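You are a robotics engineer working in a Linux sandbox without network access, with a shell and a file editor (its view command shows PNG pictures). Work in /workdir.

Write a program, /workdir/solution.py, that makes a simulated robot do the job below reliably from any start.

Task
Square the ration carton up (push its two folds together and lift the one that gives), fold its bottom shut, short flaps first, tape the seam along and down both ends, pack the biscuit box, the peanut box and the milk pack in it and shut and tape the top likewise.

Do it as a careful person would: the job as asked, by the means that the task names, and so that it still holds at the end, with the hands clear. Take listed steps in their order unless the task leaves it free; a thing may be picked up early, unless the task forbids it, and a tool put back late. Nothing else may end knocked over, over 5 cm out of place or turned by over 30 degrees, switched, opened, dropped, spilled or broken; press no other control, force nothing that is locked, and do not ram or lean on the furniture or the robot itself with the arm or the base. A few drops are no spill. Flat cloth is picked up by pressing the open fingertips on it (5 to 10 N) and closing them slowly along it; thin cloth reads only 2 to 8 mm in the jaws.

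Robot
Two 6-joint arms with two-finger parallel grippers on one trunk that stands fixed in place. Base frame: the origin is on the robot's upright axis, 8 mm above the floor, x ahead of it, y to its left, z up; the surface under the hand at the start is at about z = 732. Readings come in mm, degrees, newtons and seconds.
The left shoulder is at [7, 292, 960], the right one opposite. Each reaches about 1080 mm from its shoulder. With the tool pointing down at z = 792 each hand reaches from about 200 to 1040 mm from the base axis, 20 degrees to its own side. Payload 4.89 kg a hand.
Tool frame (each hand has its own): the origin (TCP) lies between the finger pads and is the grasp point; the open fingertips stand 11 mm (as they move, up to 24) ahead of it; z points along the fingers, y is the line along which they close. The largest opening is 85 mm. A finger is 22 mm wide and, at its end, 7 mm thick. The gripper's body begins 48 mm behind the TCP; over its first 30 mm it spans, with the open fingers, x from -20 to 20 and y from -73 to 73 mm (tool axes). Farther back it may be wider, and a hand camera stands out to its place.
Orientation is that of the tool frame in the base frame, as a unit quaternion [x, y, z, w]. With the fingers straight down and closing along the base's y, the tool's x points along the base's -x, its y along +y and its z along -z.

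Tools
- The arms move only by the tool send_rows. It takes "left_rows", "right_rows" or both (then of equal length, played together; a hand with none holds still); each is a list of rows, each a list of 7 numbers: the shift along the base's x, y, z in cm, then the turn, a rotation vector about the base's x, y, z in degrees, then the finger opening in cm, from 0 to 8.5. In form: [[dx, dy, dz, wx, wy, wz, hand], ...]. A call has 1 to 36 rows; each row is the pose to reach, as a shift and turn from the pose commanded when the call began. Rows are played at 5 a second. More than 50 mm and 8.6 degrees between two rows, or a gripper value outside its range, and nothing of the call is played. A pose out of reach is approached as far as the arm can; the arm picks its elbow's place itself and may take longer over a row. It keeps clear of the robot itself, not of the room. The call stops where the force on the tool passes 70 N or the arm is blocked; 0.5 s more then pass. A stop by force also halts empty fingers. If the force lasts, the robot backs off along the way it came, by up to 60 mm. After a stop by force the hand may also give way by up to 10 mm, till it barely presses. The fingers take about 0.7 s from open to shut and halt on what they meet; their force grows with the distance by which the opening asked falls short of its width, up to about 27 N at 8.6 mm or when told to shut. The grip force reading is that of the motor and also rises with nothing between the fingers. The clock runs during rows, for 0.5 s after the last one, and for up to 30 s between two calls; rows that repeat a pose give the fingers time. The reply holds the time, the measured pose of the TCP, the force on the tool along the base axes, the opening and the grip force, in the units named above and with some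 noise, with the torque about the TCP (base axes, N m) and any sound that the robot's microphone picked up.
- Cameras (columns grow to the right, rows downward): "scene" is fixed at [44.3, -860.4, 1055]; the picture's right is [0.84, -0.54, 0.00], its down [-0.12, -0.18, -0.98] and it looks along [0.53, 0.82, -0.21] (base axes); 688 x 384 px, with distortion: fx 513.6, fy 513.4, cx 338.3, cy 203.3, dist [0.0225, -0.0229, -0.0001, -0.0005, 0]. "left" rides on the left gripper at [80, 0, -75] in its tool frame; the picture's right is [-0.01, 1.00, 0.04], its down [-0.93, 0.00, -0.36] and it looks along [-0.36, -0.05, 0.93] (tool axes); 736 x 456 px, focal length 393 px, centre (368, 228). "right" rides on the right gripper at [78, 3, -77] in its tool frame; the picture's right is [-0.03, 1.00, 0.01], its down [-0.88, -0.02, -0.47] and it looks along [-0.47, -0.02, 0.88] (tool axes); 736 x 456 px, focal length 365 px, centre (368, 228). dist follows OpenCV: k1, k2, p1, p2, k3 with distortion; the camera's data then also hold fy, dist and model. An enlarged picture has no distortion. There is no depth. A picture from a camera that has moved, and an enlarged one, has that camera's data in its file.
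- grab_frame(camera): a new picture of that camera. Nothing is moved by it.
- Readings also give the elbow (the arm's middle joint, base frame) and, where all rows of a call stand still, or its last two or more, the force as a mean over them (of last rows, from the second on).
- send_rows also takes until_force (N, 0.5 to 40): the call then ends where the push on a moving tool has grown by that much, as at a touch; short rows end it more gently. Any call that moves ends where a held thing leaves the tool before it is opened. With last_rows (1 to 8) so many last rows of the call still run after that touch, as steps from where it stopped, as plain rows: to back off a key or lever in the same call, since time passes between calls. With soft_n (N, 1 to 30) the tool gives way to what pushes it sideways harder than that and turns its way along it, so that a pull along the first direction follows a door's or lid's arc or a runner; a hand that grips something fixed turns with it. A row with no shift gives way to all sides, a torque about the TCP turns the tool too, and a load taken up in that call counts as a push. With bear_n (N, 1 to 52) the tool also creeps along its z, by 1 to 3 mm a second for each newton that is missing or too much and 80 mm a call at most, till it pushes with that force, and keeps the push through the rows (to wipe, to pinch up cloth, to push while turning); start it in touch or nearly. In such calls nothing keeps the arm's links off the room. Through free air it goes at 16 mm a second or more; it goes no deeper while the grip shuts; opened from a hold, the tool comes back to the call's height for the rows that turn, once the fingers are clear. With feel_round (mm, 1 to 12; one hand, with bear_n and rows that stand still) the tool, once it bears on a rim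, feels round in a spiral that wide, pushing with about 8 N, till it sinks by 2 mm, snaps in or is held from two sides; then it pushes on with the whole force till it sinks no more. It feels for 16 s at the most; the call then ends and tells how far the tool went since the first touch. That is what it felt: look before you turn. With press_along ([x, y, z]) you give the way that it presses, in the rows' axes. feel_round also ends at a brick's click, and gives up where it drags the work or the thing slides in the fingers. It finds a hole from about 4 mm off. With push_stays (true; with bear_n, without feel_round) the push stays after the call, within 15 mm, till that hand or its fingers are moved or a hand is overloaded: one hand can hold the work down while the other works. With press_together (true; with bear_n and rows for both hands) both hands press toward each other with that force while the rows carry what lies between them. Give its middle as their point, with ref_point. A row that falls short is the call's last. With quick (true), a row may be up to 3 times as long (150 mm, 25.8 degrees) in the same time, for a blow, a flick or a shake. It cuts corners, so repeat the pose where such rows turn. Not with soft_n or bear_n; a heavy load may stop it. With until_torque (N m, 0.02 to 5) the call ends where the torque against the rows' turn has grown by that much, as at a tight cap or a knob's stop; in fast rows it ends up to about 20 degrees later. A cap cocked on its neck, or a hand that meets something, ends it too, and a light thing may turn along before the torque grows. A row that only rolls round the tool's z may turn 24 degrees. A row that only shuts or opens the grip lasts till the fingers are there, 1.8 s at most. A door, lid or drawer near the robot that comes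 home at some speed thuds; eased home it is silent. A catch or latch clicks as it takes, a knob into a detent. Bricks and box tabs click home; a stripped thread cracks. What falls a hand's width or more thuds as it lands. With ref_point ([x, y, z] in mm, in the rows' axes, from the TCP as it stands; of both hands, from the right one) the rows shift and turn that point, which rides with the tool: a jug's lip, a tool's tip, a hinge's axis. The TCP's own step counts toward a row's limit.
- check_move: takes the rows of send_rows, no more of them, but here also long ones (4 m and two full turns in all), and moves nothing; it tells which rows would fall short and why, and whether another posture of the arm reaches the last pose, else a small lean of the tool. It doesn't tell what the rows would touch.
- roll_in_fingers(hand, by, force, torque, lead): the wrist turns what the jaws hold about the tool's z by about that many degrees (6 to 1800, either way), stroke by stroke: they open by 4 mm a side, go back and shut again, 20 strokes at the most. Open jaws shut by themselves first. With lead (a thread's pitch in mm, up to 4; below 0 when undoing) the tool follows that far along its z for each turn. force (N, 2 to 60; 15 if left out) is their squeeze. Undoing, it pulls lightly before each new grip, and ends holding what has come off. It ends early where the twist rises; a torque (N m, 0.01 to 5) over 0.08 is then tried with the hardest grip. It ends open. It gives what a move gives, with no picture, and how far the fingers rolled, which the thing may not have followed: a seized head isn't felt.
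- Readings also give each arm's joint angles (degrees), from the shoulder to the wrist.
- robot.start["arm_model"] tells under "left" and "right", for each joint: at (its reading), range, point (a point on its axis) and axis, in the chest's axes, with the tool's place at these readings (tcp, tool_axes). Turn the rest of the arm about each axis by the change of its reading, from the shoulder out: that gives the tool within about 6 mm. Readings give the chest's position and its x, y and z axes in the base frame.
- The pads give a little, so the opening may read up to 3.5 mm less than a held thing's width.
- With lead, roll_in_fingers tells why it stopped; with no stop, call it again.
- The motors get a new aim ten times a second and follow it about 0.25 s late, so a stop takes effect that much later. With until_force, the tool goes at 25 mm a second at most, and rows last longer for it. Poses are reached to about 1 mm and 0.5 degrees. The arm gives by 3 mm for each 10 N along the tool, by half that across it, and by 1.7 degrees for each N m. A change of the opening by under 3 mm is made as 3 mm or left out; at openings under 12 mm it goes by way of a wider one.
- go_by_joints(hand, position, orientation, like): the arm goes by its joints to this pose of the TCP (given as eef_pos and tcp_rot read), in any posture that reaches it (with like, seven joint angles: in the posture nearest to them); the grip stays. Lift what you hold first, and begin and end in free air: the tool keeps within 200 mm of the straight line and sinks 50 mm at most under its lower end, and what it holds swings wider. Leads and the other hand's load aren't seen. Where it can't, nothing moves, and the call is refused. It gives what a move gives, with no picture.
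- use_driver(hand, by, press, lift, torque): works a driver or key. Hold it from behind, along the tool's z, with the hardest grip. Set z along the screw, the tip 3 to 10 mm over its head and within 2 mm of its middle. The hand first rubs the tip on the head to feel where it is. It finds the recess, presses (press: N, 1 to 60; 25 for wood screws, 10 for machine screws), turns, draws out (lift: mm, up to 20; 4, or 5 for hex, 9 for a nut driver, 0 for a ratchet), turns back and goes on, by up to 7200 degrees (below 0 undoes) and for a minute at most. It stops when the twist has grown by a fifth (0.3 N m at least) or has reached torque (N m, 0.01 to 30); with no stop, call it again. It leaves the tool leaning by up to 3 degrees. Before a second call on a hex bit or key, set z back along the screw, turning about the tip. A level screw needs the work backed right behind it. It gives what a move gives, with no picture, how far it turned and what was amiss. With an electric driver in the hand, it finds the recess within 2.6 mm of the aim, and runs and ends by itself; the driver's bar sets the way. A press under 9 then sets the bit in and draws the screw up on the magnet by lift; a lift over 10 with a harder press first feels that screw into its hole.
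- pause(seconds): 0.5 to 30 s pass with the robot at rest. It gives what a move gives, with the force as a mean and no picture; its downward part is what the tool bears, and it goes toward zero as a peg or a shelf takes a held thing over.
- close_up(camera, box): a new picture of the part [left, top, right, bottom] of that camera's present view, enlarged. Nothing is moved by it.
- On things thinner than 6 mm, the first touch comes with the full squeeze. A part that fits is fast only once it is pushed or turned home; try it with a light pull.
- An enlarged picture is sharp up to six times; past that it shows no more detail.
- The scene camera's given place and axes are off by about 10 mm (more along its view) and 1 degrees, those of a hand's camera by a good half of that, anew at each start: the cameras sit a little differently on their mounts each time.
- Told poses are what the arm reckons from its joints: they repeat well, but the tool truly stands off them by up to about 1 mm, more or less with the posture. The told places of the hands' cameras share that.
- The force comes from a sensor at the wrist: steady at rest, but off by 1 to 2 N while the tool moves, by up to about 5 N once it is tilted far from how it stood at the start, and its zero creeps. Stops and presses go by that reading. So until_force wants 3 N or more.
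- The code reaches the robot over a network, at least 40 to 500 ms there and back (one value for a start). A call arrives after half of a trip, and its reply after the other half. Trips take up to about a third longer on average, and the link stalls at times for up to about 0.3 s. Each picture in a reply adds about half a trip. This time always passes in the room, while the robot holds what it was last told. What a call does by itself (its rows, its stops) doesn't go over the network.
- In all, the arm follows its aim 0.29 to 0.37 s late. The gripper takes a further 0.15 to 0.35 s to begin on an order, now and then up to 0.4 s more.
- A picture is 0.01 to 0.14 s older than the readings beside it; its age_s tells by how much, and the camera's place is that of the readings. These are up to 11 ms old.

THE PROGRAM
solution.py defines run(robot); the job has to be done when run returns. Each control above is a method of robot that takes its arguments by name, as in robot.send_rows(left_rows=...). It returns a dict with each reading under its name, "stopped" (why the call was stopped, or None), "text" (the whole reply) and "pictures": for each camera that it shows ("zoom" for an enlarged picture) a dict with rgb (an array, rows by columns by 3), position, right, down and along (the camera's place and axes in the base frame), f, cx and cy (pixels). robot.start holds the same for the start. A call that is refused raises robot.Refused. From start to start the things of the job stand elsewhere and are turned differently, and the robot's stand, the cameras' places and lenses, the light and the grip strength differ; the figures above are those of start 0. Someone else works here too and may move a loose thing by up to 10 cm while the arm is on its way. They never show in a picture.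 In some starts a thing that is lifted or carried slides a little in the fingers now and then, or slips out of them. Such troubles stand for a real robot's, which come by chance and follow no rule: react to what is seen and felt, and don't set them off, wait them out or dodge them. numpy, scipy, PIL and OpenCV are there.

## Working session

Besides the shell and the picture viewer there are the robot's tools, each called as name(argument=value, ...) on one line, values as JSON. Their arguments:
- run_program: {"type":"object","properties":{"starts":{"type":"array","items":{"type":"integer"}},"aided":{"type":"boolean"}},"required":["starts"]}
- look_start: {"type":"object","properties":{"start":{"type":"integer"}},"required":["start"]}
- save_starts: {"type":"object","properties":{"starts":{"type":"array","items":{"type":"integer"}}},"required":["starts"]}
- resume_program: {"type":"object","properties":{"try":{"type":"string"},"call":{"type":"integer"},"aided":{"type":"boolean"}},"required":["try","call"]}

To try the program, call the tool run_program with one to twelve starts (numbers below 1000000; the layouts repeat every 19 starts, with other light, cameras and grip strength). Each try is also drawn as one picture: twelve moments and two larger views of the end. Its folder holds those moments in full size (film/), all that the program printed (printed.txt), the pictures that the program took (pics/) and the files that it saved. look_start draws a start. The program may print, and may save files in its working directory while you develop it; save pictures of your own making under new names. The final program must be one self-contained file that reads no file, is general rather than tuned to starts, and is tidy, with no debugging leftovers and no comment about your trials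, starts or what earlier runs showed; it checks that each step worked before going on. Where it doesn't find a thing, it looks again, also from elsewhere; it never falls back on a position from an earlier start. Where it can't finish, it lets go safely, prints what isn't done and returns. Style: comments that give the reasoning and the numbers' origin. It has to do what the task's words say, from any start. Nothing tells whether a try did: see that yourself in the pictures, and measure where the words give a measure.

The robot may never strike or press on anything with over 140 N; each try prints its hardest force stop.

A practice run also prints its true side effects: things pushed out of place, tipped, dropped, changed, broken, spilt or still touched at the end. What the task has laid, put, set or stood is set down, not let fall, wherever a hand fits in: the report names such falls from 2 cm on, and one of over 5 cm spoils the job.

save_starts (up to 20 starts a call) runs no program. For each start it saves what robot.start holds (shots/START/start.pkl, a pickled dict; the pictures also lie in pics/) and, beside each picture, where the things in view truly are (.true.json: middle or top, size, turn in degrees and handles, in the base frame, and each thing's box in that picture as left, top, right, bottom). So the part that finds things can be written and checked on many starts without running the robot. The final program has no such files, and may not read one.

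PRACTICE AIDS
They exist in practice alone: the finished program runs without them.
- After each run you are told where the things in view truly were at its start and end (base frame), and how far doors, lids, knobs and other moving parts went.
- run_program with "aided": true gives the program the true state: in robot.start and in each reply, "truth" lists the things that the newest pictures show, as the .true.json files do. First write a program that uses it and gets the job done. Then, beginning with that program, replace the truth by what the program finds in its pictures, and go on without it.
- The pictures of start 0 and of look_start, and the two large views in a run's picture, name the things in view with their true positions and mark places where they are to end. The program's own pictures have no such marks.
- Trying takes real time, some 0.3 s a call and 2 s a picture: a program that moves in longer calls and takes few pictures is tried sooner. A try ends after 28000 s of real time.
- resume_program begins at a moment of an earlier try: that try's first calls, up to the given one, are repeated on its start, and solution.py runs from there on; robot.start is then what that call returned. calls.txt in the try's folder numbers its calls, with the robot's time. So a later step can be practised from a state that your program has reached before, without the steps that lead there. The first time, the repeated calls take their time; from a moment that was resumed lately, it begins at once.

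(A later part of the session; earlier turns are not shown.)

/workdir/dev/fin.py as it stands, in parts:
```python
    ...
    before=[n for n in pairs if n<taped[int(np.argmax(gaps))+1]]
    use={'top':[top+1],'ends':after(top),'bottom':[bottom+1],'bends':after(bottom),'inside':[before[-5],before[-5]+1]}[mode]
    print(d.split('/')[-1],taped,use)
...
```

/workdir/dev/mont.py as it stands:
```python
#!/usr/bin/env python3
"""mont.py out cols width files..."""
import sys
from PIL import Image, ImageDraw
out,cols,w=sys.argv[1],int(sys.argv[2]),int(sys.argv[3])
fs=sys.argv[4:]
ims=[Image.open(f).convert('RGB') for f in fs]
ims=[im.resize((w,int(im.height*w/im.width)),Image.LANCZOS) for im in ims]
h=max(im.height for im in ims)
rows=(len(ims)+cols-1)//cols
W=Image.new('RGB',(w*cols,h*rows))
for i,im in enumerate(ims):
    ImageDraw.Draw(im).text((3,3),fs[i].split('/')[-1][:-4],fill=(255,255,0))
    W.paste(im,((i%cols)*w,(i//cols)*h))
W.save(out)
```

View /workdir/dev/m.png

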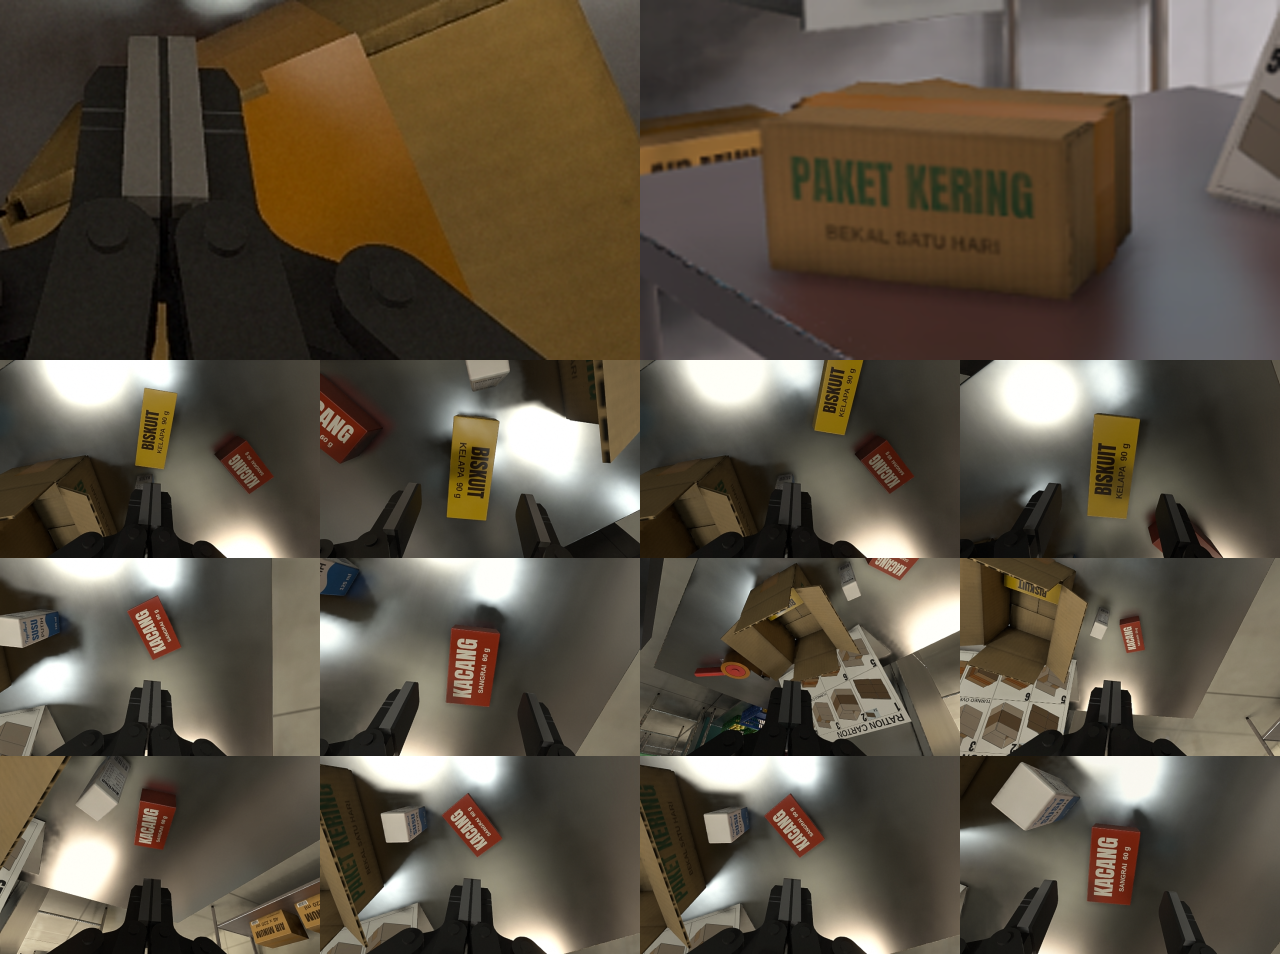

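run_program(starts=[1020,1022,1023,1024,1025,1026,1027,1028,1029,1030], aided=false)

```text
start 1020: the program ran to its end; ended at 755 s after 437 calls; force stops 0; side effects: none; picture: runs/078_start1020/film.png
truly, at the start (base frame, mm): biscuit box middle [319.0, 208.0, 757.0], turned -51.0 degrees; ration carton inside top [418.0, -43.0, 812.0], turned -78.0 degrees; peanut box middle [518.0, 230.0, 754.0], turned 138.0 degrees; milk pack middle [405.0, 137.0, 789.0], turned -30.0 degrees; ration carton back top flap middle [585.0, -150.0, 749.0], turned to 0.0 degrees (shut 90.0, open 0.0); ration carton back wall middle [496.0, -170.0, 749.0], turned to 178.0 degrees (shut 90.0, open 0.0); ration carton right top flap middle [589.0, -186.0, 743.0], turned to -0.0 degrees (shut 90.0, open 0.0); ration carton right wall middle [503.0, -204.0, 743.0], turned to 2.0 degrees (shut 90.0, open 0.0); ration carton back bottom flap middle [407.0, -189.0, 749.0], turned to 0.0 degrees (shut 90.0, open 0.0); ration carton right bottom flap middle [418.0, -222.0, 743.0], turned to -0.0 degrees (shut 90.0, open 0.0); ration carton front top flap middle [556.0, -14.0, 740.0], turned to 0.0 degrees (shut 90.0, open 0.0); ration carton left top flap middle [545.0, 20.0, 747.0], turned to 0.0 degrees (shut 90.0, open 0.0); ration carton left wall middle [459.0, 2.0, 747.0], turned to 2.0 degrees (shut 90.0, open 0.0); ration carton front bottom flap middle [377.0, -52.0, 740.0], turned to 0.0 degrees (shut 90.0, open 0.0); ration carton left bottom flap middle [374.0, -17.0, 747.0], turned to 0.0 degrees (shut 90.0, open 0.0); red tape gun middle [558.0, -414.0, 768.0], turned 52.0 degrees
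truly, at the end (base frame, mm): ration carton middle [549.0, 23.0, 796.0], turned -10.0 degrees; ration carton front top flap middle [543.0, -12.0, 851.0], turned to 90.3 degrees (shut 90.0, open 0.0)
truly, parts that move: ration carton back top flap turns from 90 (shut) to 0 (open) degrees: 0 at the start, -88.3 to 90.3 on the way, 90.3 at the end; ration carton back wall turns from 90 (shut) to 0 (open) degrees: 178 at the start, 45 to 178 on the way, 92.3 at the end; ration carton right top flap turns from 90 (shut) to 0 (open) degrees: -0 at the start, -0 to 147.1 on the way, 90 at the end; ration carton right wall turns from 90 (shut) to 0 (open) degrees: 2 at the start, 2 to 135 on the way, 87.7 at the end; ration carton back bottom flap turns from 90 (shut) to 0 (open) degrees: 0 at the start, -0.1 to 90.3 on the way, 90 at the end; ration carton right bottom flap turns from 90 (shut) to 0 (open) degrees: -0 at the start, -0 to 146 on the way, 89.7 at the end; ration carton front top flap turns from 90 (shut) to 0 (open) degrees: 0 at the start, -88.5 to 90.3 on the way, 90.3 at the end; ration carton left top flap turns from 90 (shut) to 0 (open) degrees: 0 at the start, 0 to 145.1 on the way, 90 at the end

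start 1022: the program ran to its end; ended at 973 s after 440 calls; force stops 0; side effects: none; picture: runs/078_start1022/film.png
truly, at the start (base frame, mm): ration carton middle [643.0, -154.0, 741.0], turned -92.0 degrees; biscuit box middle [739.0, 184.0, 758.0], turned 7.0 degrees; ration carton inside top [594.0, -153.0, 813.0], turned -92.0 degrees; peanut box middle [756.0, 61.0, 755.0], turned -12.0 degrees; milk pack middle [866.0, 105.0, 790.0], turned 177.0 degrees; ration carton back bottom flap middle [548.0, -292.0, 750.0], turned to 0.0 degrees (shut 90.0, open 0.0); ration carton right bottom flap middle [551.0, -327.0, 743.0], turned to -0.0 degrees (shut 90.0, open 0.0); ration carton back wall middle [639.0, -294.0, 750.0], turned to 178.0 degrees (shut 90.0, open 0.0); ration carton back top flap middle [731.0, -297.0, 750.0], turned to 0.0 degrees (shut 90.0, open 0.0); ration carton front bottom flap middle [552.0, -152.0, 741.0], turned to 0.0 degrees (shut 90.0, open 0.0); ration carton left bottom flap middle [557.0, -117.0, 747.0], turned to 0.0 degrees (shut 90.0, open 0.0); red tape gun middle [627.0, -614.0, 768.0], turned 1.0 degrees; ration carton left wall middle [644.0, -119.0, 747.0], turned to 2.0 degrees (shut 90.0, open 0.0); ration carton front top flap middle [735.0, -157.0, 741.0], turned to 0.0 degrees (shut 90.0, open 0.0); ration carton left top flap middle [732.0, -122.0, 747.0], turned to 0.0 degrees (shut 90.0, open 0.0); leaflet middle [922.0, -282.0, 872.0], turned -83.0 degrees
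truly, at the end (base frame, mm): ration carton middle [622.0, -217.0, 797.0], turned 157.0 degrees; red tape gun middle [628.0, -612.0, 768.0], turned 2.0 degrees
truly, parts that move: ration carton back bottom flap turns from 90 (shut) to 0 (open) degrees: 0 at the start, -1.5 to 90.3 on the way, 90 at the end; ration carton right bottom flap turns from 90 (shut) to 0 (open) degrees: -0 at the start, -0 to 144.2 on the way, 89.7 at the end; ration carton back wall turns from 90 (shut) to 0 (open) degrees: 178 at the start, 45.1 to 178 on the way, 92.6 at the end; ration carton back top flap turns from 90 (shut) to 0 (open) degrees: 0 at the start, -88 to 90.3 on the way, 90.3 at the end; ration carton front bottom flap turns from 90 (shut) to 0 (open) degrees: 0 at the start, -1.5 to 90.3 on the way, 90 at the end; ration carton left bottom flap turns from 90 (shut) to 0 (open) degrees: 0 at the start, 0 to 146.9 on the way, 89.7 at the end; ration carton left wall turns from 90 (shut) to 0 (open) degrees: 2 at the start, 2 to 134.9 on the way, 87.4 at the end; ration carton front top flap turns from 90 (shut) to 0 (open) degrees: 0 at the start, -88.2 to 90.3 on the way, 90.3 at the end

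start 1023: the program ran to its end; ended at 876 s after 488 calls; force stops 0; side effects: none; picture: runs/078_start1023/film.png
truly, at the start (base frame, mm): ration carton middle [501.0, -210.0, 741.0], turned -113.0 degrees; biscuit box middle [307.0, -36.0, 759.0], turned 111.0 degrees; ration carton inside top [456.0, -191.0, 813.0], turned -113.0 degrees; peanut box middle [377.0, 222.0, 756.0], turned 44.0 degrees; milk pack middle [424.0, 64.0, 786.0], turned -26.0 degrees; ration carton back top flap middle [530.0, -375.0, 750.0], turned to 0.0 degrees (shut 90.0, open 0.0); ration carton back wall middle [446.0, -339.0, 750.0], turned to 178.0 degrees (shut 90.0, open 0.0); ration carton front top flap middle [585.0, -247.0, 741.0], turned to 0.0 degrees (shut 90.0, open 0.0); ration carton left top flap middle [596.0, -213.0, 748.0], turned to 0.0 degrees (shut 90.0, open 0.0); ration carton left wall middle [515.0, -178.0, 748.0], turned to 2.0 degrees (shut 90.0, open 0.0); ration carton back bottom flap middle [362.0, -302.0, 750.0], turned to 0.0 degrees (shut 90.0, open 0.0); leaflet middle [776.0, -167.0, 872.0], turned -88.0 degrees; ration carton front bottom flap middle [418.0, -174.0, 741.0], turned to 0.0 degrees (shut 90.0, open 0.0); ration carton left bottom flap middle [435.0, -143.0, 748.0], turned to 0.0 degrees (shut 90.0, open 0.0)
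truly, at the end (base frame, mm): ration carton middle [479.0, -191.0, 797.0], turned 158.0 degrees; red tape gun middle [621.0, -595.0, 768.0], turned -26.0 degrees
truly, parts that move: ration carton back top flap turns from 90 (shut) to 0 (open) degrees: 0 at the start, -87.9 to 90.3 on the way, 90.3 at the end; ration carton back wall turns from 90 (shut) to 0 (open) degrees: 178 at the start, 45.2 to 178 on the way, 92.5 at the end; ration carton front top flap turns from 90 (shut) to 0 (open) degrees: 0 at the start, -88.8 to 90.3 on the way, 90.3 at the end; ration carton left top flap turns from 90 (shut) to 0 (open) degrees: 0 at the start, 0 to 146.6 on the way, 90 at the end; ration carton left wall turns from 90 (shut) to 0 (open) degrees: 2 at the start, 2 to 134.8 on the way, 87.5 at the end; ration carton back bottom flap turns from 90 (shut) to 0 (open) degrees: 0 at the start, -1.5 to 90.3 on the way, 90 at the end; ration carton front bottom flap turns from 90 (shut) to 0 (open) degrees: 0 at the start, -1.5 to 90.3 on the way, 90 at the end; ration carton left bottom flap turns from 90 (shut) to 0 (open) degrees: 0 at the start, 0 to 146.6 on the way, 89.7 at the end

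start 1024: the program ran to its end; ended at 1107 s after 531 calls; force stops 0; side effects: none; picture: runs/078_start1024/film.png
truly, at the start (base frame, mm): ration carton middle [356.0, -122.0, 734.0], turned -103.0 degrees; biscuit box middle [571.0, 226.0, 754.0], turned -110.0 degrees; ration carton inside top [308.0, -111.0, 806.0], turned -103.0 degrees; peanut box middle [406.0, 87.0, 751.0], turned 162.0 degrees; milk pack middle [559.0, 4.0, 777.0], turned -70.0 degrees; leaflet middle [779.0, -215.0, 865.0], turned -104.0 degrees; ration carton back top flap middle [414.0, -279.0, 743.0], turned to 0.0 degrees (shut 90.0, open 0.0); red tape gun middle [516.0, -553.0, 761.0], turned -27.0 degrees; ration carton front top flap middle [445.0, -143.0, 734.0], turned to 0.0 degrees (shut 90.0, open 0.0)
truly, at the end (base frame, mm): ration carton middle [373.0, -110.0, 790.0], turned 59.0 degrees; red tape gun middle [516.0, -552.0, 761.0], turned -26.0 degrees
truly, parts that move: ration carton back top flap turns from 90 (shut) to 0 (open) degrees: 0 at the start, -88.9 to 90.4 on the way, 90.3 at the end; ration carton front top flap turns from 90 (shut) to 0 (open) degrees: 0 at the start, -88.2 to 90.3 on the way, 90.3 at the end; ration carton left bottom flap turns from 90 (shut) to 0 (open) degrees: 0 at the start, 0 to 144 on the way, 89.7 at the end; ration carton front bottom flap turns from 90 (shut) to 0 (open) degrees: 0 at the start, 0 to 90.4 on the way, 90 at the end; ration carton left wall turns from 90 (shut) to 0 (open) degrees: 2 at the start, 2 to 135 on the way, 88.5 at the end; ration carton back wall turns from 90 (shut) to 0 (open) degrees: 178 at the start, 45 to 178 on the way, 91.5 at the end; ration carton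 back bottom flap turns from 90 (shut) to 0 (open) degrees: 0 at the start, 0 to 90.4 on the way, 90 at the end; ration carton left top flap turns from 90 (shut) to 0 (open) degrees: 0 at the start, -0.4 to 144.9 on the way, 90 at the end

start 1025: the program ran to its end; ended at 809 s after 430 calls; force stops 0; side effects: none; picture: runs/078_start1025/film.png
truly, at the start (base frame, mm): ration carton middle [635.0, -167.0, 735.0], turned -94.0 degrees; biscuit box middle [585.0, 118.0, 754.0], turned -30.0 degrees; ration carton inside top [585.0, -164.0, 807.0], turned -94.0 degrees; peanut box middle [751.0, 172.0, 751.0], turned 2.0 degrees; milk pack middle [832.0, -67.0, 781.0], turned -40.0 degrees; ration carton back bottom flap middle [533.0, -300.0, 744.0], turned to 0.0 degrees (shut 90.0, open 0.0); ration carton back wall middle [624.0, -307.0, 744.0], turned to 178.0 degrees (shut 90.0, open 0.0); ration carton front bottom flap middle [544.0, -160.0, 735.0], turned to 0.0 degrees (shut 90.0, open 0.0); ration carton back top flap middle [716.0, -313.0, 744.0], turned to 0.0 degrees (shut 90.0, open 0.0); ration carton left bottom flap middle [550.0, -126.0, 741.0], turned to 0.0 degrees (shut 90.0, open 0.0); ration carton left wall middle [637.0, -132.0, 741.0], turned to 2.0 degrees (shut 90.0, open 0.0); ration carton front top flap middle [726.0, -174.0, 735.0], turned to 0.0 degrees (shut 90.0, open 0.0); ration carton left top flap middle [725.0, -139.0, 741.0], turned to 0.0 degrees (shut 90.0, open 0.0); red tape gun middle [588.0, -596.0, 762.0], turned -16.0 degrees
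truly, at the end (base frame, mm): ration carton middle [621.0, -189.0, 791.0], turned 160.0 degrees; red tape gun middle [589.0, -598.0, 762.0], turned -16.0 degrees
truly, parts that move: ration carton back bottom flap turns from 90 (shut) to 0 (open) degrees: 0 at the start, -1.4 to 90.3 on the way, 90 at the end; ration carton back wall turns from 90 (shut) to 0 (open) degrees: 178 at the start, 45 to 178 on the way, 92.7 at the end; ration carton front bottom flap turns from 90 (shut) to 0 (open) degrees: 0 at the start, -1.5 to 90.3 on the way, 90 at the end; ration carton back top flap turns from 90 (shut) to 0 (open) degrees: 0 at the start, -87.7 to 90.3 on the way, 90.3 at the end; ration carton left bottom flap turns from 90 (shut) to 0 (open) degrees: 0 at the start, 0 to 145.8 on the way, 89.7 at the end; ration carton left wall turns from 90 (shut) to 0 (open) degrees: 2 at the start, 2 to 135 on the way, 87.3 at the end; ration carton front top flap turns from 90 (shut) to 0 (open) degrees: 0 at the start, -88.2 to 90.3 on the way, 90.3 at the end; ration carton left top flap turns from 90 (shut) to 0 (open) degrees: 0 at the start, 0 to 146.6 on the way, 90 at the end

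start 1026: the program ran to its end; ended at 875 s after 435 calls; force stops 0; side effects: none; picture: runs/078_start1026/film.png
truly, at the start (base frame, mm): biscuit box middle [342.0, 41.0, 752.0], turned 13.0 degrees; ration carton inside top [353.0, -176.0, 805.0], turned -79.0 degrees; peanut box middle [453.0, 114.0, 749.0], turned 12.0 degrees; milk pack middle [620.0, 25.0, 777.0], turned 42.0 degrees; ration carton right wall middle [435.0, -339.0, 736.0], turned to 2.0 degrees (shut 90.0, open 0.0); ration carton back top flap middle [518.0, -287.0, 742.0], turned to 0.0 degrees (shut 90.0, open 0.0); ration carton back wall middle [429.0, -304.0, 742.0], turned to 178.0 degrees (shut 90.0, open 0.0); red tape gun middle [468.0, -621.0, 760.0], turned 32.0 degrees; ration carton back bottom flap middle [339.0, -321.0, 742.0], turned to 0.0 degrees (shut 90.0, open 0.0); ration carton left top flap middle [481.0, -116.0, 740.0], turned to 0.0 degrees (shut 90.0, open 0.0); leaflet middle [784.0, -217.0, 864.0], turned -95.0 degrees; ration carton front top flap middle [492.0, -149.0, 733.0], turned to 0.0 degrees (shut 90.0, open 0.0); ration carton left wall middle [396.0, -132.0, 740.0], turned to 2.0 degrees (shut 90.0, open 0.0); ration carton front bottom flap middle [313.0, -184.0, 733.0], turned to 0.0 degrees (shut 90.0, open 0.0); ration carton left bottom flap middle [310.0, -149.0, 740.0], turned to 0.0 degrees (shut 90.0, open 0.0)
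truly, at the end (base frame, mm): ration carton middle [500.0, -207.0, 789.0], turned 159.0 degrees; red tape gun middle [469.0, -620.0, 760.0], turned 32.0 degrees
truly, parts that move: ration carton right wall turns from 90 (shut) to 0 (open) degrees: 2 at the start, 2 to 135 on the way, 87.8 at the end; ration carton back top flap turns from 90 (shut) to 0 (open) degrees: 0 at the start, -88 to 90.3 on the way, 90.3 at the end; ration carton back wall turns from 90 (shut) to 0 (open) degrees: 178 at the start, 45 to 178 on the way, 92.2 at the end; ration carton back bottom flap turns from 90 (shut) to 0 (open) degrees: 0 at the start, -1.5 to 90.3 on the way, 90 at the end; ration carton left top flap turns from 90 (shut) to 0 (open) degrees: 0 at the start, 0 to 145.8 on the way, 90 at the end; ration carton front top flap turns from 90 (shut) to 0 (open) degrees: 0 at the start, -88.3 to 90.3 on the way, 90.3 at the end; ration carton left wall turns from 90 (shut) to 0 (open) degrees: 2 at the start, 2 to 135 on the way, 87.8 at the end; ration carton front bottom flap turns from 90 (shut) to 0 (open) degrees: 0 at the start, -1.5 to 90.3 on the way, 90 at the end

start 1027: the program ran to its end; ended at 928 s after 494 calls; force stops 0; side effects: none; picture: runs/078_start1027/film.png
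truly, at the start (base frame, mm): ration carton middle [738.0, -180.0, 745.0], turned -101.0 degrees; biscuit box middle [773.0, 168.0, 763.0], turned 63.0 degrees; ration carton inside top [690.0, -171.0, 816.0], turned -101.0 degrees; peanut box middle [739.0, 0.0, 760.0], turned 74.0 degrees; milk pack middle [610.0, 94.0, 790.0], turned -119.0 degrees; ration carton back bottom flap middle [623.0, -301.0, 753.0], turned to 0.0 degrees (shut 90.0, open 0.0); ration carton right bottom flap middle [620.0, -336.0, 747.0], turned to -0.0 degrees (shut 90.0, open 0.0); ration carton back wall middle [713.0, -318.0, 753.0], turned to 178.0 degrees (shut 90.0, open 0.0); ration carton front bottom flap middle [649.0, -163.0, 745.0], turned to 0.0 degrees (shut 90.0, open 0.0); ration carton left bottom flap middle [659.0, -130.0, 751.0], turned to 0.0 degrees (shut 90.0, open 0.0); ration carton back top flap middle [802.0, -335.0, 753.0], turned to 0.0 degrees (shut 90.0, open 0.0); ration carton left wall middle [745.0, -146.0, 751.0], turned to 2.0 degrees (shut 90.0, open 0.0); red tape gun middle [700.0, -557.0, 772.0], turned 31.0 degrees
truly, at the end (base frame, mm): ration carton middle [767.0, -154.0, 800.0], turned -23.0 degrees
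truly, parts that move: ration carton back bottom flap turns from 90 (shut) to 0 (open) degrees: 0 at the start, 0 to 90.3 on the way, 90 at the end; ration carton right bottom flap turns from 90 (shut) to 0 (open) degrees: -0 at the start, -0 to 144.3 on the way, 89.7 at the end; ration carton back wall turns from 90 (shut) to 0 (open) degrees: 178 at the start, 45.1 to 178 on the way, 92.7 at the end; ration carton front bottom flap turns from 90 (shut) to 0 (open) degrees: 0 at the start, -0.1 to 90.3 on the way, 90 at the end; ration carton left bottom flap turns from 90 (shut) to 0 (open) degrees: 0 at the start, 0 to 145.4 on the way, 89.7 at the end; ration carton back top flap turns from 90 (shut) to 0 (open) degrees: 0 at the start, -88.1 to 90.3 on the way, 90.3 at the end; ration carton left wall turns from 90 (shut) to 0 (open) degrees: 2 at the start, 2 to 134.9 on the way, 87.3 at the end; ration carton left top flap turns from 90 (shut) to 0 (open) degrees: 0 at the start, -0.1 to 146.7 on the way, 90 at the end
Letting go, because the fingers came down on the biscuit box.

start 1028: the program ran to its end; ended at 881 s after 430 calls; force stops 0; side effects: none; picture: runs/078_start1028/film.png
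truly, at the start (base frame, mm): ration carton middle [646.0, -164.0, 744.0], turned -23.0 degrees; biscuit box middle [537.0, 94.0, 761.0], turned 79.0 degrees; ration carton inside top [627.0, -210.0, 816.0], turned -23.0 degrees; peanut box middle [704.0, 208.0, 758.0], turned -176.0 degrees; milk pack middle [670.0, 80.0, 788.0], turned -14.0 degrees; ration carton left bottom flap middle [580.0, -231.0, 750.0], turned to 0.0 degrees (shut 90.0, open 0.0); ration carton front bottom flap middle [611.0, -248.0, 744.0], turned to 0.0 degrees (shut 90.0, open 0.0); ration carton left wall middle [614.0, -150.0, 750.0], turned to 2.0 degrees (shut 90.0, open 0.0); ration carton back bottom flap middle [741.0, -302.0, 753.0], turned to 0.0 degrees (shut 90.0, open 0.0); ration carton left top flap middle [647.0, -70.0, 750.0], turned to 0.0 degrees (shut 90.0, open 0.0); ration carton back wall middle [776.0, -217.0, 753.0], turned to 178.0 degrees (shut 90.0, open 0.0); ration carton right bottom flap middle [774.0, -312.0, 746.0], turned to -0.0 degrees (shut 90.0, open 0.0); ration carton front top flap middle [681.0, -79.0, 744.0], turned to 0.0 degrees (shut 90.0, open 0.0); red tape gun middle [649.0, -475.0, 771.0], turned -25.0 degrees; ration carton back top flap middle [811.0, -133.0, 753.0], turned to 0.0 degrees (shut 90.0, open 0.0)
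truly, at the end (base frame, mm): ration carton middle [663.0, -192.0, 800.0], turned -162.0 degrees
truly, parts that move: ration carton left bottom flap turns from 90 (shut) to 0 (open) degrees: 0 at the start, 0 to 146.7 on the way, 89.7 at the end; ration carton front bottom flap turns from 90 (shut) to 0 (open) degrees: 0 at the start, 0 to 90.4 on the way, 90 at the end; ration carton left wall turns from 90 (shut) to 0 (open) degrees: 2 at the start, 2 to 134.9 on the way, 87.3 at the end; ration carton back bottom flap turns from 90 (shut) to 0 (open) degrees: 0 at the start, -0.2 to 90.3 on the way, 90 at the end; ration carton left top flap turns from 90 (shut) to 0 (open) degrees: 0 at the start, 0 to 144.7 on the way, 90 at the end; ration carton back wall turns from 90 (shut) to 0 (open) degrees: 178 at the start, 45.1 to 178 on the way, 92.7 at the end; ration carton right bottom flap turns from 90 (shut) to 0 (open) degrees: -0 at the start, -0 to 142.7 on the way, 89.7 at the end; ration carton front top flap turns from 90 (shut) to 0 (open) degrees: 0 at the start, -87.4 to 90.3 on the way, 90.3 at the end

start 1029: the program ran to its end; ended at 910 s after 522 calls; force stops 0; side effects: none; picture: runs/078_start1029/film.png
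truly, at the start (base frame, mm): ration carton middle [454.0, -103.0, 751.0], turned -116.0 degrees; biscuit box middle [398.0, 207.0, 768.0], turned -48.0 degrees; ration carton inside top [410.0, -81.0, 822.0], turned -116.0 degrees; peanut box middle [505.0, 220.0, 765.0], turned 44.0 degrees; milk pack middle [429.0, 64.0, 795.0], turned 29.0 degrees; ration carton back top flap middle [474.0, -269.0, 759.0], turned to 0.0 degrees (shut 90.0, open 0.0); ration carton front top flap middle [536.0, -143.0, 751.0], turned to 0.0 degrees (shut 90.0, open 0.0); ration carton left top flap middle [548.0, -110.0, 757.0], turned to 0.0 degrees (shut 90.0, open 0.0); ration carton back wall middle [392.0, -228.0, 759.0], turned to 178.0 degrees (shut 90.0, open 0.0); ration carton left wall middle [470.0, -71.0, 757.0], turned to 2.0 degrees (shut 90.0, open 0.0); leaflet middle [772.0, -84.0, 881.0], turned -87.0 degrees; ration carton back bottom flap middle [310.0, -188.0, 759.0], turned to 0.0 degrees (shut 90.0, open 0.0); ration carton left bottom flap middle [391.0, -33.0, 757.0], turned to 0.0 degrees (shut 90.0, open 0.0); ration carton front bottom flap middle [372.0, -62.0, 751.0], turned to 0.0 degrees (shut 90.0, open 0.0)
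truly, at the end (base frame, mm): ration carton middle [478.0, -191.0, 806.0], turned 157.0 degrees; red tape gun middle [544.0, -524.0, 778.0], turned -11.0 degrees
truly, parts that move: ration carton back top flap turns from 90 (shut) to 0 (open) degrees: 0 at the start, -88.7 to 90.3 on the way, 90.3 at the end; ration carton front top flap turns from 90 (shut) to 0 (open) degrees: 0 at the start, -89 to 90.3 on the way, 90.3 at the end; ration carton left top flap turns from 90 (shut) to 0 (open) degrees: 0 at the start, 0 to 147 on the way, 90 at the end; ration carton back wall turns from 90 (shut) to 0 (open) degrees: 178 at the start, 45 to 178 on the way, 92.7 at the end; ration carton left wall turns from 90 (shut) to 0 (open) degrees: 2 at the start, 2 to 135 on the way, 87.3 at the end; ration carton back bottom flap turns from 90 (shut) to 0 (open) degrees: 0 at the start, -0.7 to 90.3 on the way, 90 at the end; ration carton left bottom flap turns from 90 (shut) to 0 (open) degrees: 0 at the start, 0 to 146.7 on the way, 89.7 at the end; ration carton front bottom flap turns from 90 (shut) to 0 (open) degrees: 0 at the start, -0.8 to 90.3 on the way, 90 at the end

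start 1030: the program ran to its end; ended at 872 s after 492 calls; force stops 0; side effects: none; picture: runs/078_start1030/film.png
truly, at the start (base frame, mm): ration carton middle [665.0, -163.0, 743.0], turned -117.0 degrees; biscuit box middle [578.0, 8.0, 762.0], turned 9.0 degrees; ration carton inside top [621.0, -141.0, 815.0], turned -117.0 degrees; peanut box middle [635.0, 165.0, 759.0], turned 126.0 degrees; milk pack middle [809.0, 79.0, 789.0], turned 66.0 degrees; ration carton back top flap middle [684.0, -329.0, 752.0], turned to 0.0 degrees (shut 90.0, open 0.0); ration carton back wall middle [603.0, -288.0, 752.0], turned to 178.0 degrees (shut 90.0, open 0.0); red tape gun middle [657.0, -584.0, 770.0], turned 63.0 degrees; ration carton back bottom flap middle [521.0, -247.0, 752.0], turned to 0.0 degrees (shut 90.0, open 0.0); ration carton left bottom flap middle [603.0, -93.0, 749.0], turned to 0.0 degrees (shut 90.0, open 0.0); ration carton front top flap middle [747.0, -204.0, 743.0], turned to 0.0 degrees (shut 90.0, open 0.0); ration carton front bottom flap middle [584.0, -122.0, 743.0], turned to 0.0 degrees (shut 90.0, open 0.0); ration carton left top flap middle [759.0, -171.0, 749.0], turned to 0.0 degrees (shut 90.0, open 0.0); ration carton left wall middle [681.0, -132.0, 749.0], turned to 2.0 degrees (shut 90.0, open 0.0)
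truly, at the end (base frame, mm): ration carton middle [590.0, -134.0, 799.0], turned 27.0 degrees; red tape gun middle [660.0, -577.0, 770.0], turned 63.0 degrees
truly, parts that move: ration carton back top flap turns from 90 (shut) to 0 (open) degrees: 0 at the start, -88.4 to 90.3 on the way, 90.3 at the end; ration carton back wall turns from 90 (shut) to 0 (open) degrees: 178 at the start, 45 to 178 on the way, 92.7 at the end; ration carton back bottom flap turns from 90 (shut) to 0 (open) degrees: 0 at the start, 0 to 90.3 on the way, 90 at the end; ration carton left bottom flap turns from 90 (shut) to 0 (open) degrees: 0 at the start, 0 to 145.4 on the way, 89.7 at the end; ration carton front top flap turns from 90 (shut) to 0 (open) degrees: 0 at the start, -87.7 to 90.3 on the way, 90.3 at the end; ration carton front bottom flap turns from 90 (shut) to 0 (open) degrees: 0 at the start, -0.2 to 90.3 on the way, 90 at the end; ration carton left top flap turns from 90 (shut) to 0 (open) degrees: 0 at the start, -0.3 to 146.6 on the way, 90 at the end; ration carton left wall turns from 90 (shut) to 0 (open) degrees: 2 at the start, 2 to 135 on the way, 87.3 at the end
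Letting go, because the load slipped from the fingers.
```

```bash
cd /workdir && python3 dev/fin.py bends 078 && cp dev/m.png dev/m1.png && python3 dev/fin.py inside 078 >/dev/null && cp dev/m.png dev/m2.png && python3 dev/fin.py ends 078 >/dev/null && cp dev/m.png dev/m3.png && python3 dev/fin.py bottom 078 >/dev/null && cp dev/m.png dev/m4.png && python3 dev/fin.py top 078 >/dev/null && python3 -c "
import cv2,numpy as np
a,b=cv2.imread('dev/m4.png'),cv2.imread('dev/m.png'); cv2.imwrite('dev/m4.png',cv2.resize(np.vstack([a,b]),None,fx=.8,fy=.8,interpolation=cv2.INTER_AREA))"; for d in runs/078*; do cmp $d/solution.py solution.py; echo $d $(cat $d/printed.txt); done
```

```text
078_start1020 [261, 476] [265, 269]
078_start1022 [245, 485] [250, 253]
078_start1023 [277, 530] [281, 284]
078_start1024 [292, 552] [294, 297]
078_start1025 [256, 471] [260, 263]
078_start1026 [266, 480] [270, 273]
078_start1027 [266, 536] [270, 274]
078_start1028 [260, 475] [264, 268]
078_start1029 [286, 538] [291, 294]
078_start1030 [256, 534] [260, 263]
runs/078_start1020
runs/078_start1022
runs/078_start1023
runs/078_start1024
runs/078_start1025
runs/078_start1026
runs/078_start1027 Letting go, because the fingers came down on the biscuit box.
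runs/078_start1028
runs/078_start1029
runs/078_start1030 Letting go, because the load slipped from the fingers.Traceback (most recent call last):
  File "/workdir/dev/fin.py", line 15, in <module>
    im=cv2.imread(F[n]); h,w=im.shape[:2]; im=cv2.resize(im[h//2-190:h//2+130,w//2-200:w//2+200],(300,240),interpolation=cv2.INTER_AREA)
                  ~^^^
KeyError: 293
```

View /workdir/dev/m1.png

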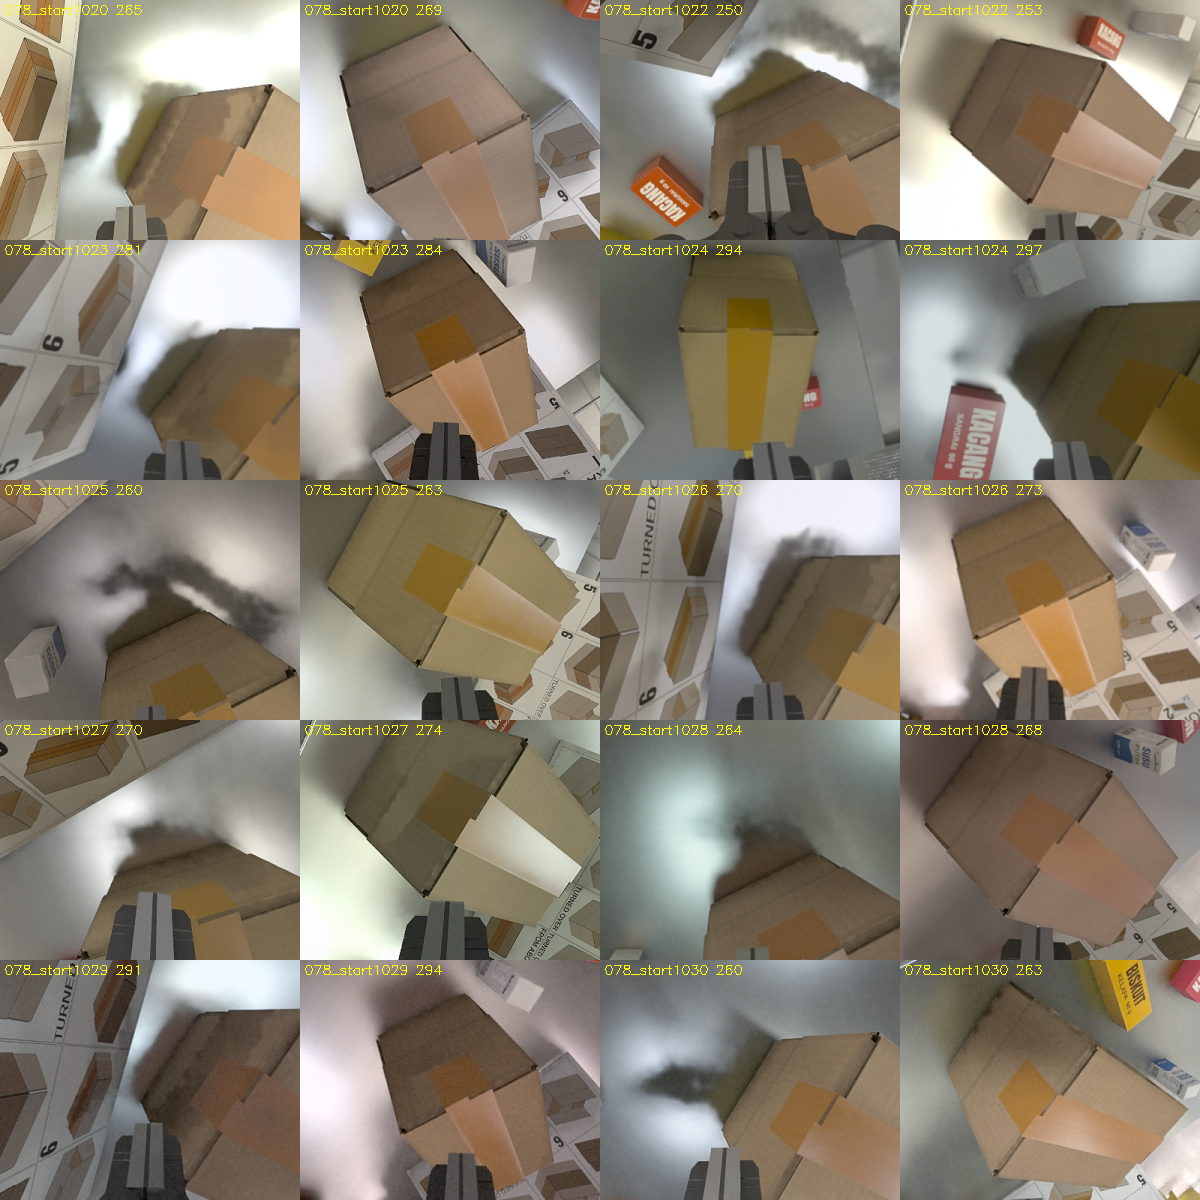

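View /workdir/dev/m2.png

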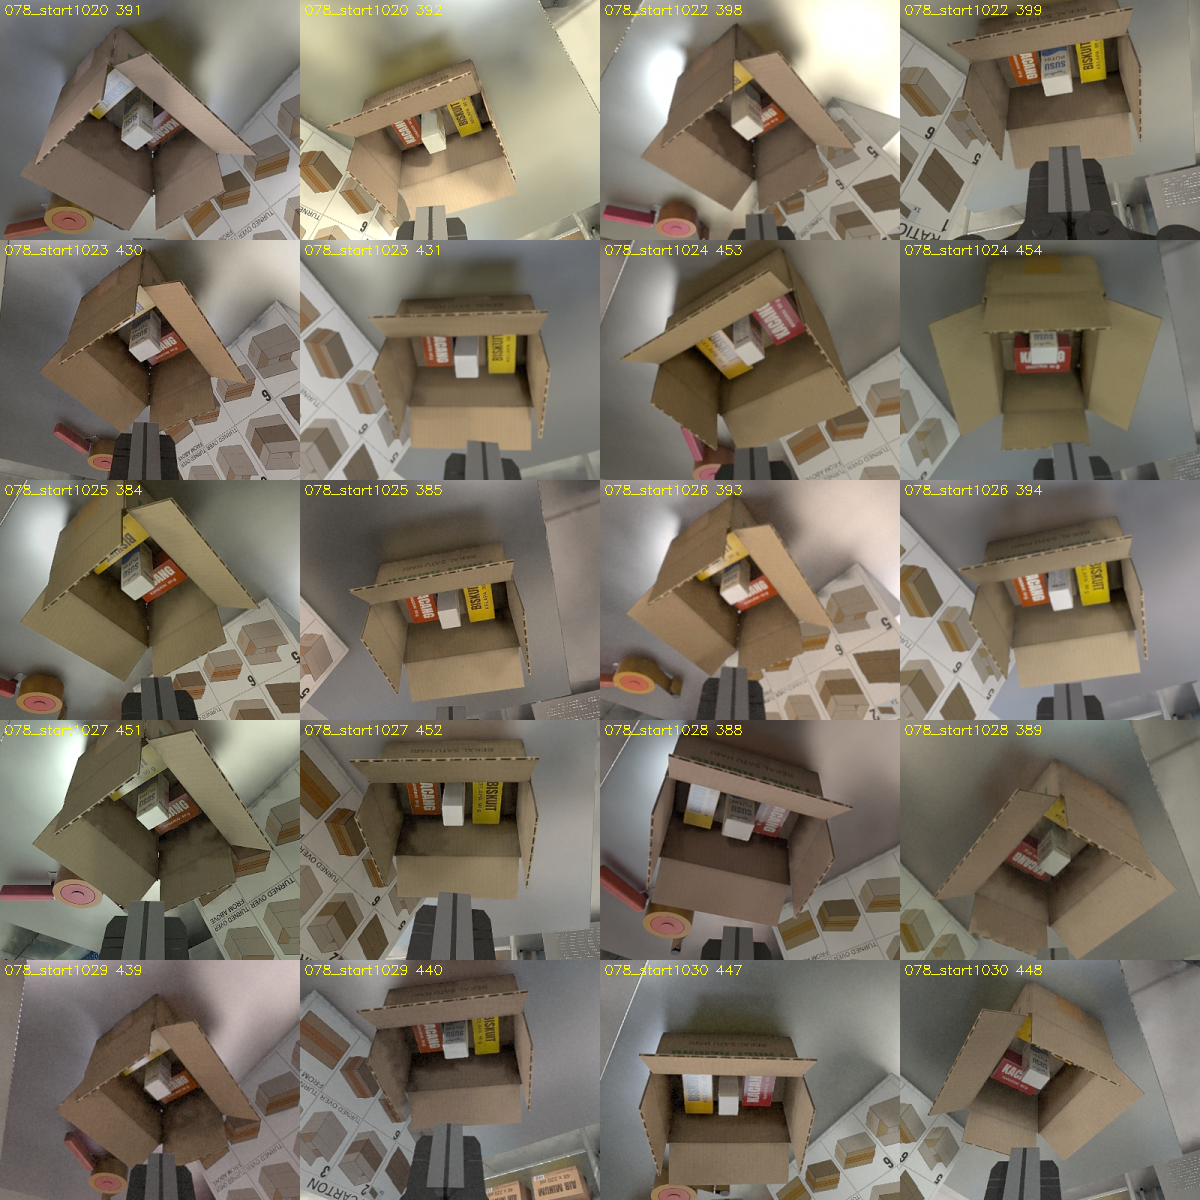

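View /workdir/dev/m3.png

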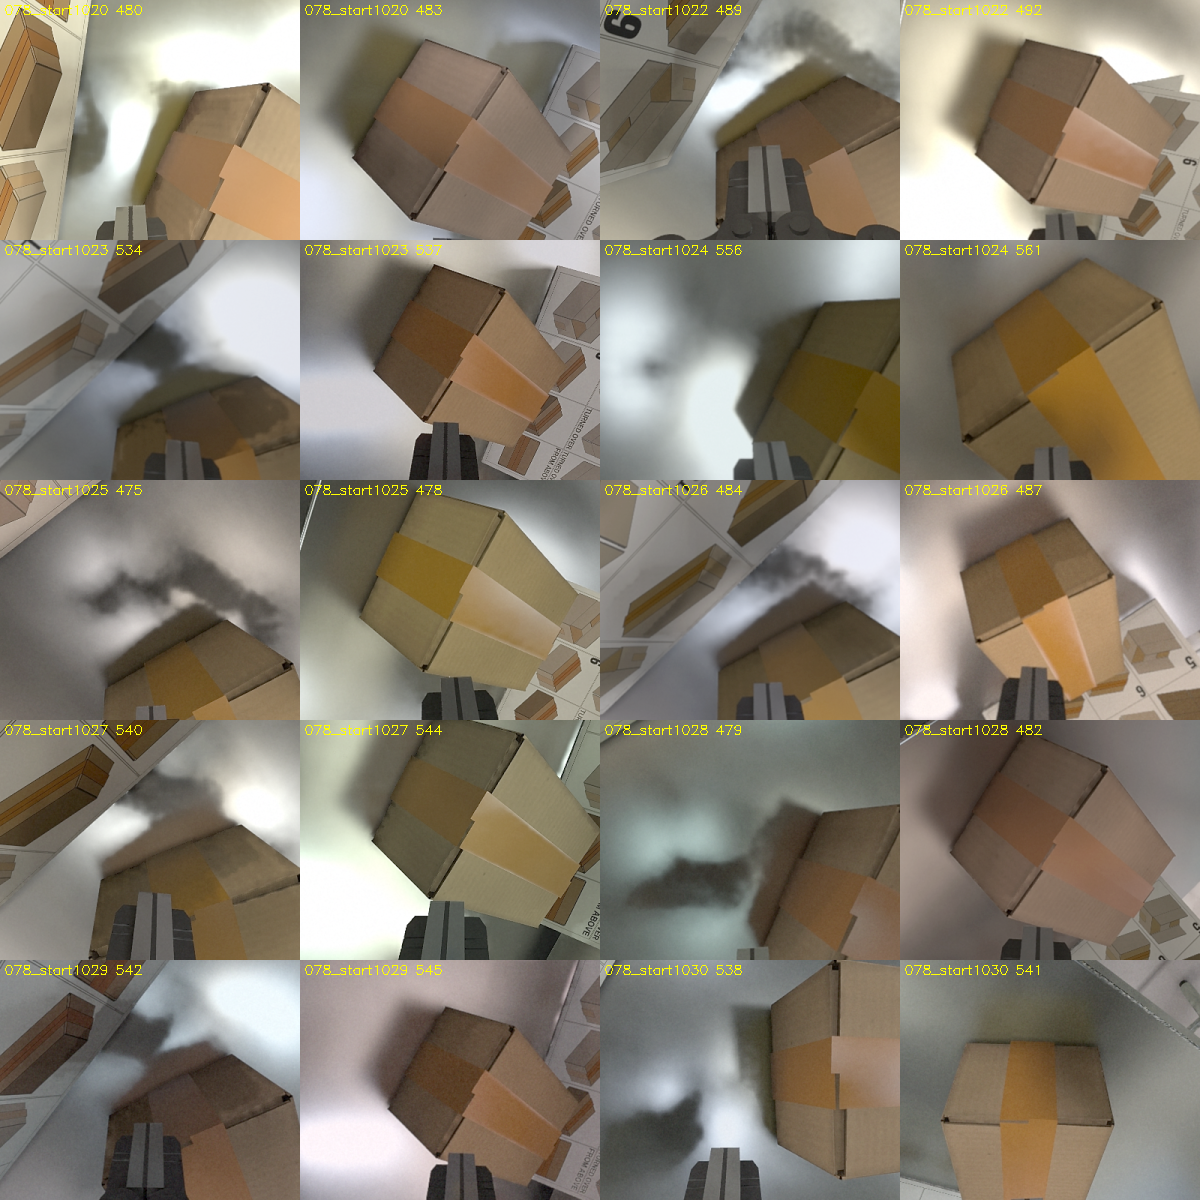

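View /workdir/dev/m4.png

```text
The path /workdir/dev/m4.png does not exist. Please provide a valid path.
```

```bash
cd /workdir && sed -i "s/'top':\[top+1\]/'top':[N[N.index(top)+1]]/; s/'bottom':\[bottom+1\]/'bottom':[N[N.index(bottom)+1]]/" dev/fin.py && python3 dev/fin.py bottom 078 >/dev/null && cp dev/m.png dev/m4.png && python3 dev/fin.py top 078 >/dev/null && python3 -c "
import cv2,numpy as np
a,b=cv2.imread('dev/m4.png'),cv2.imread('dev/m.png'); cv2.imwrite('dev/m4.png',cv2.resize(np.vstack([a,b]),None,fx=.8,fy=.8,interpolation=cv2.INTER_AREA))"
python3 dev/mont.py dev/m5.png 6 230 $(ls runs/078_start1030/pics/*_left.png | awk -F/ '{n=substr($NF,1,3)+0; if(n>300&&n<450)print}'); python3 -m py_compile solution.py && grep -n "open(\|truth\|pickle\|imwrite\|\.save(" solution.py; wc -l solution.py
```

```text
2334 solution.py
```

View /workdir/dev/m4.png

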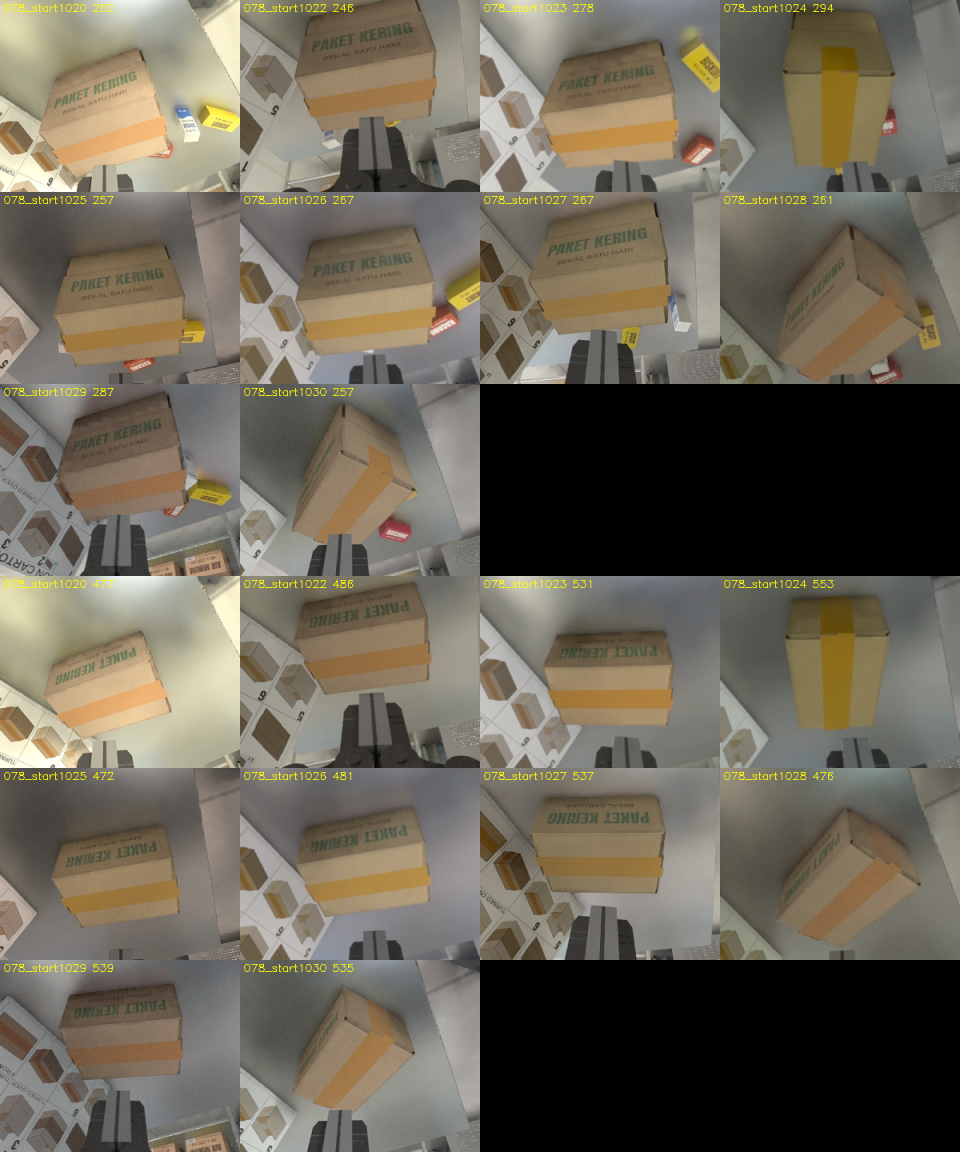

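View /workdir/dev/m5.png

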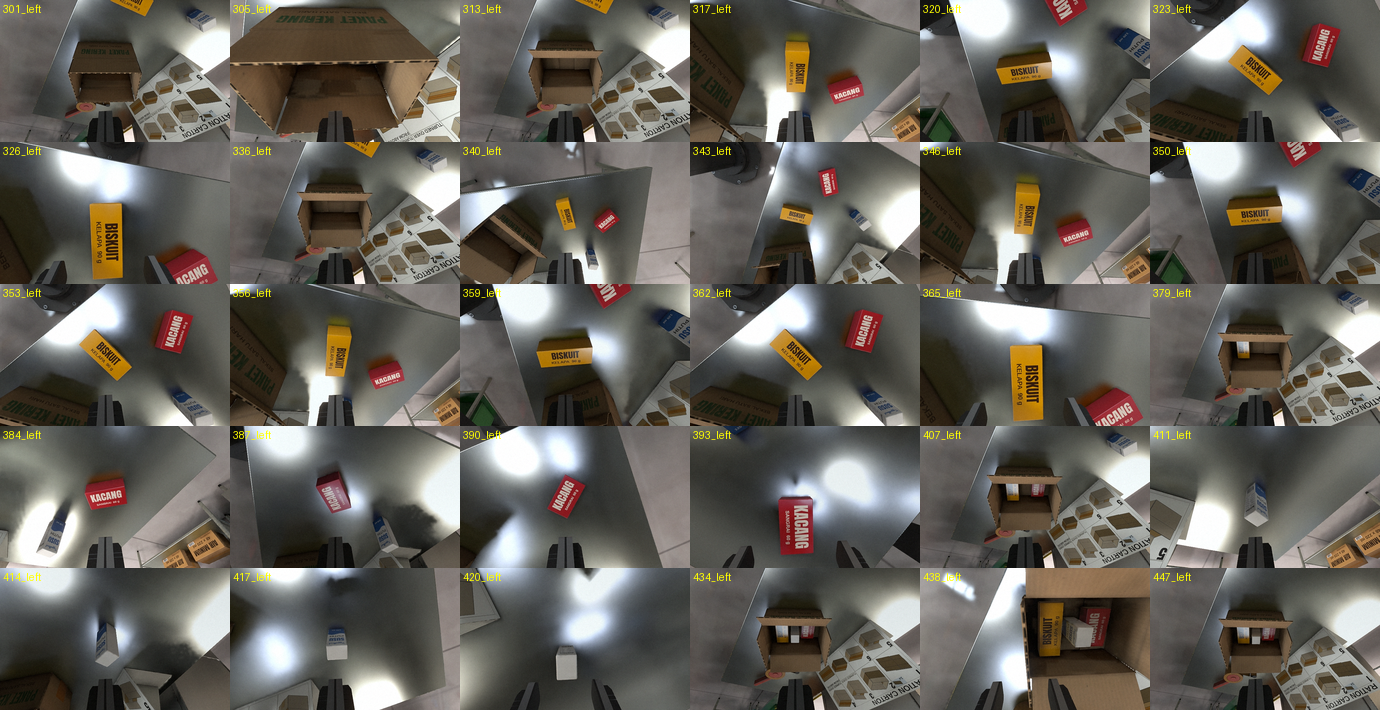

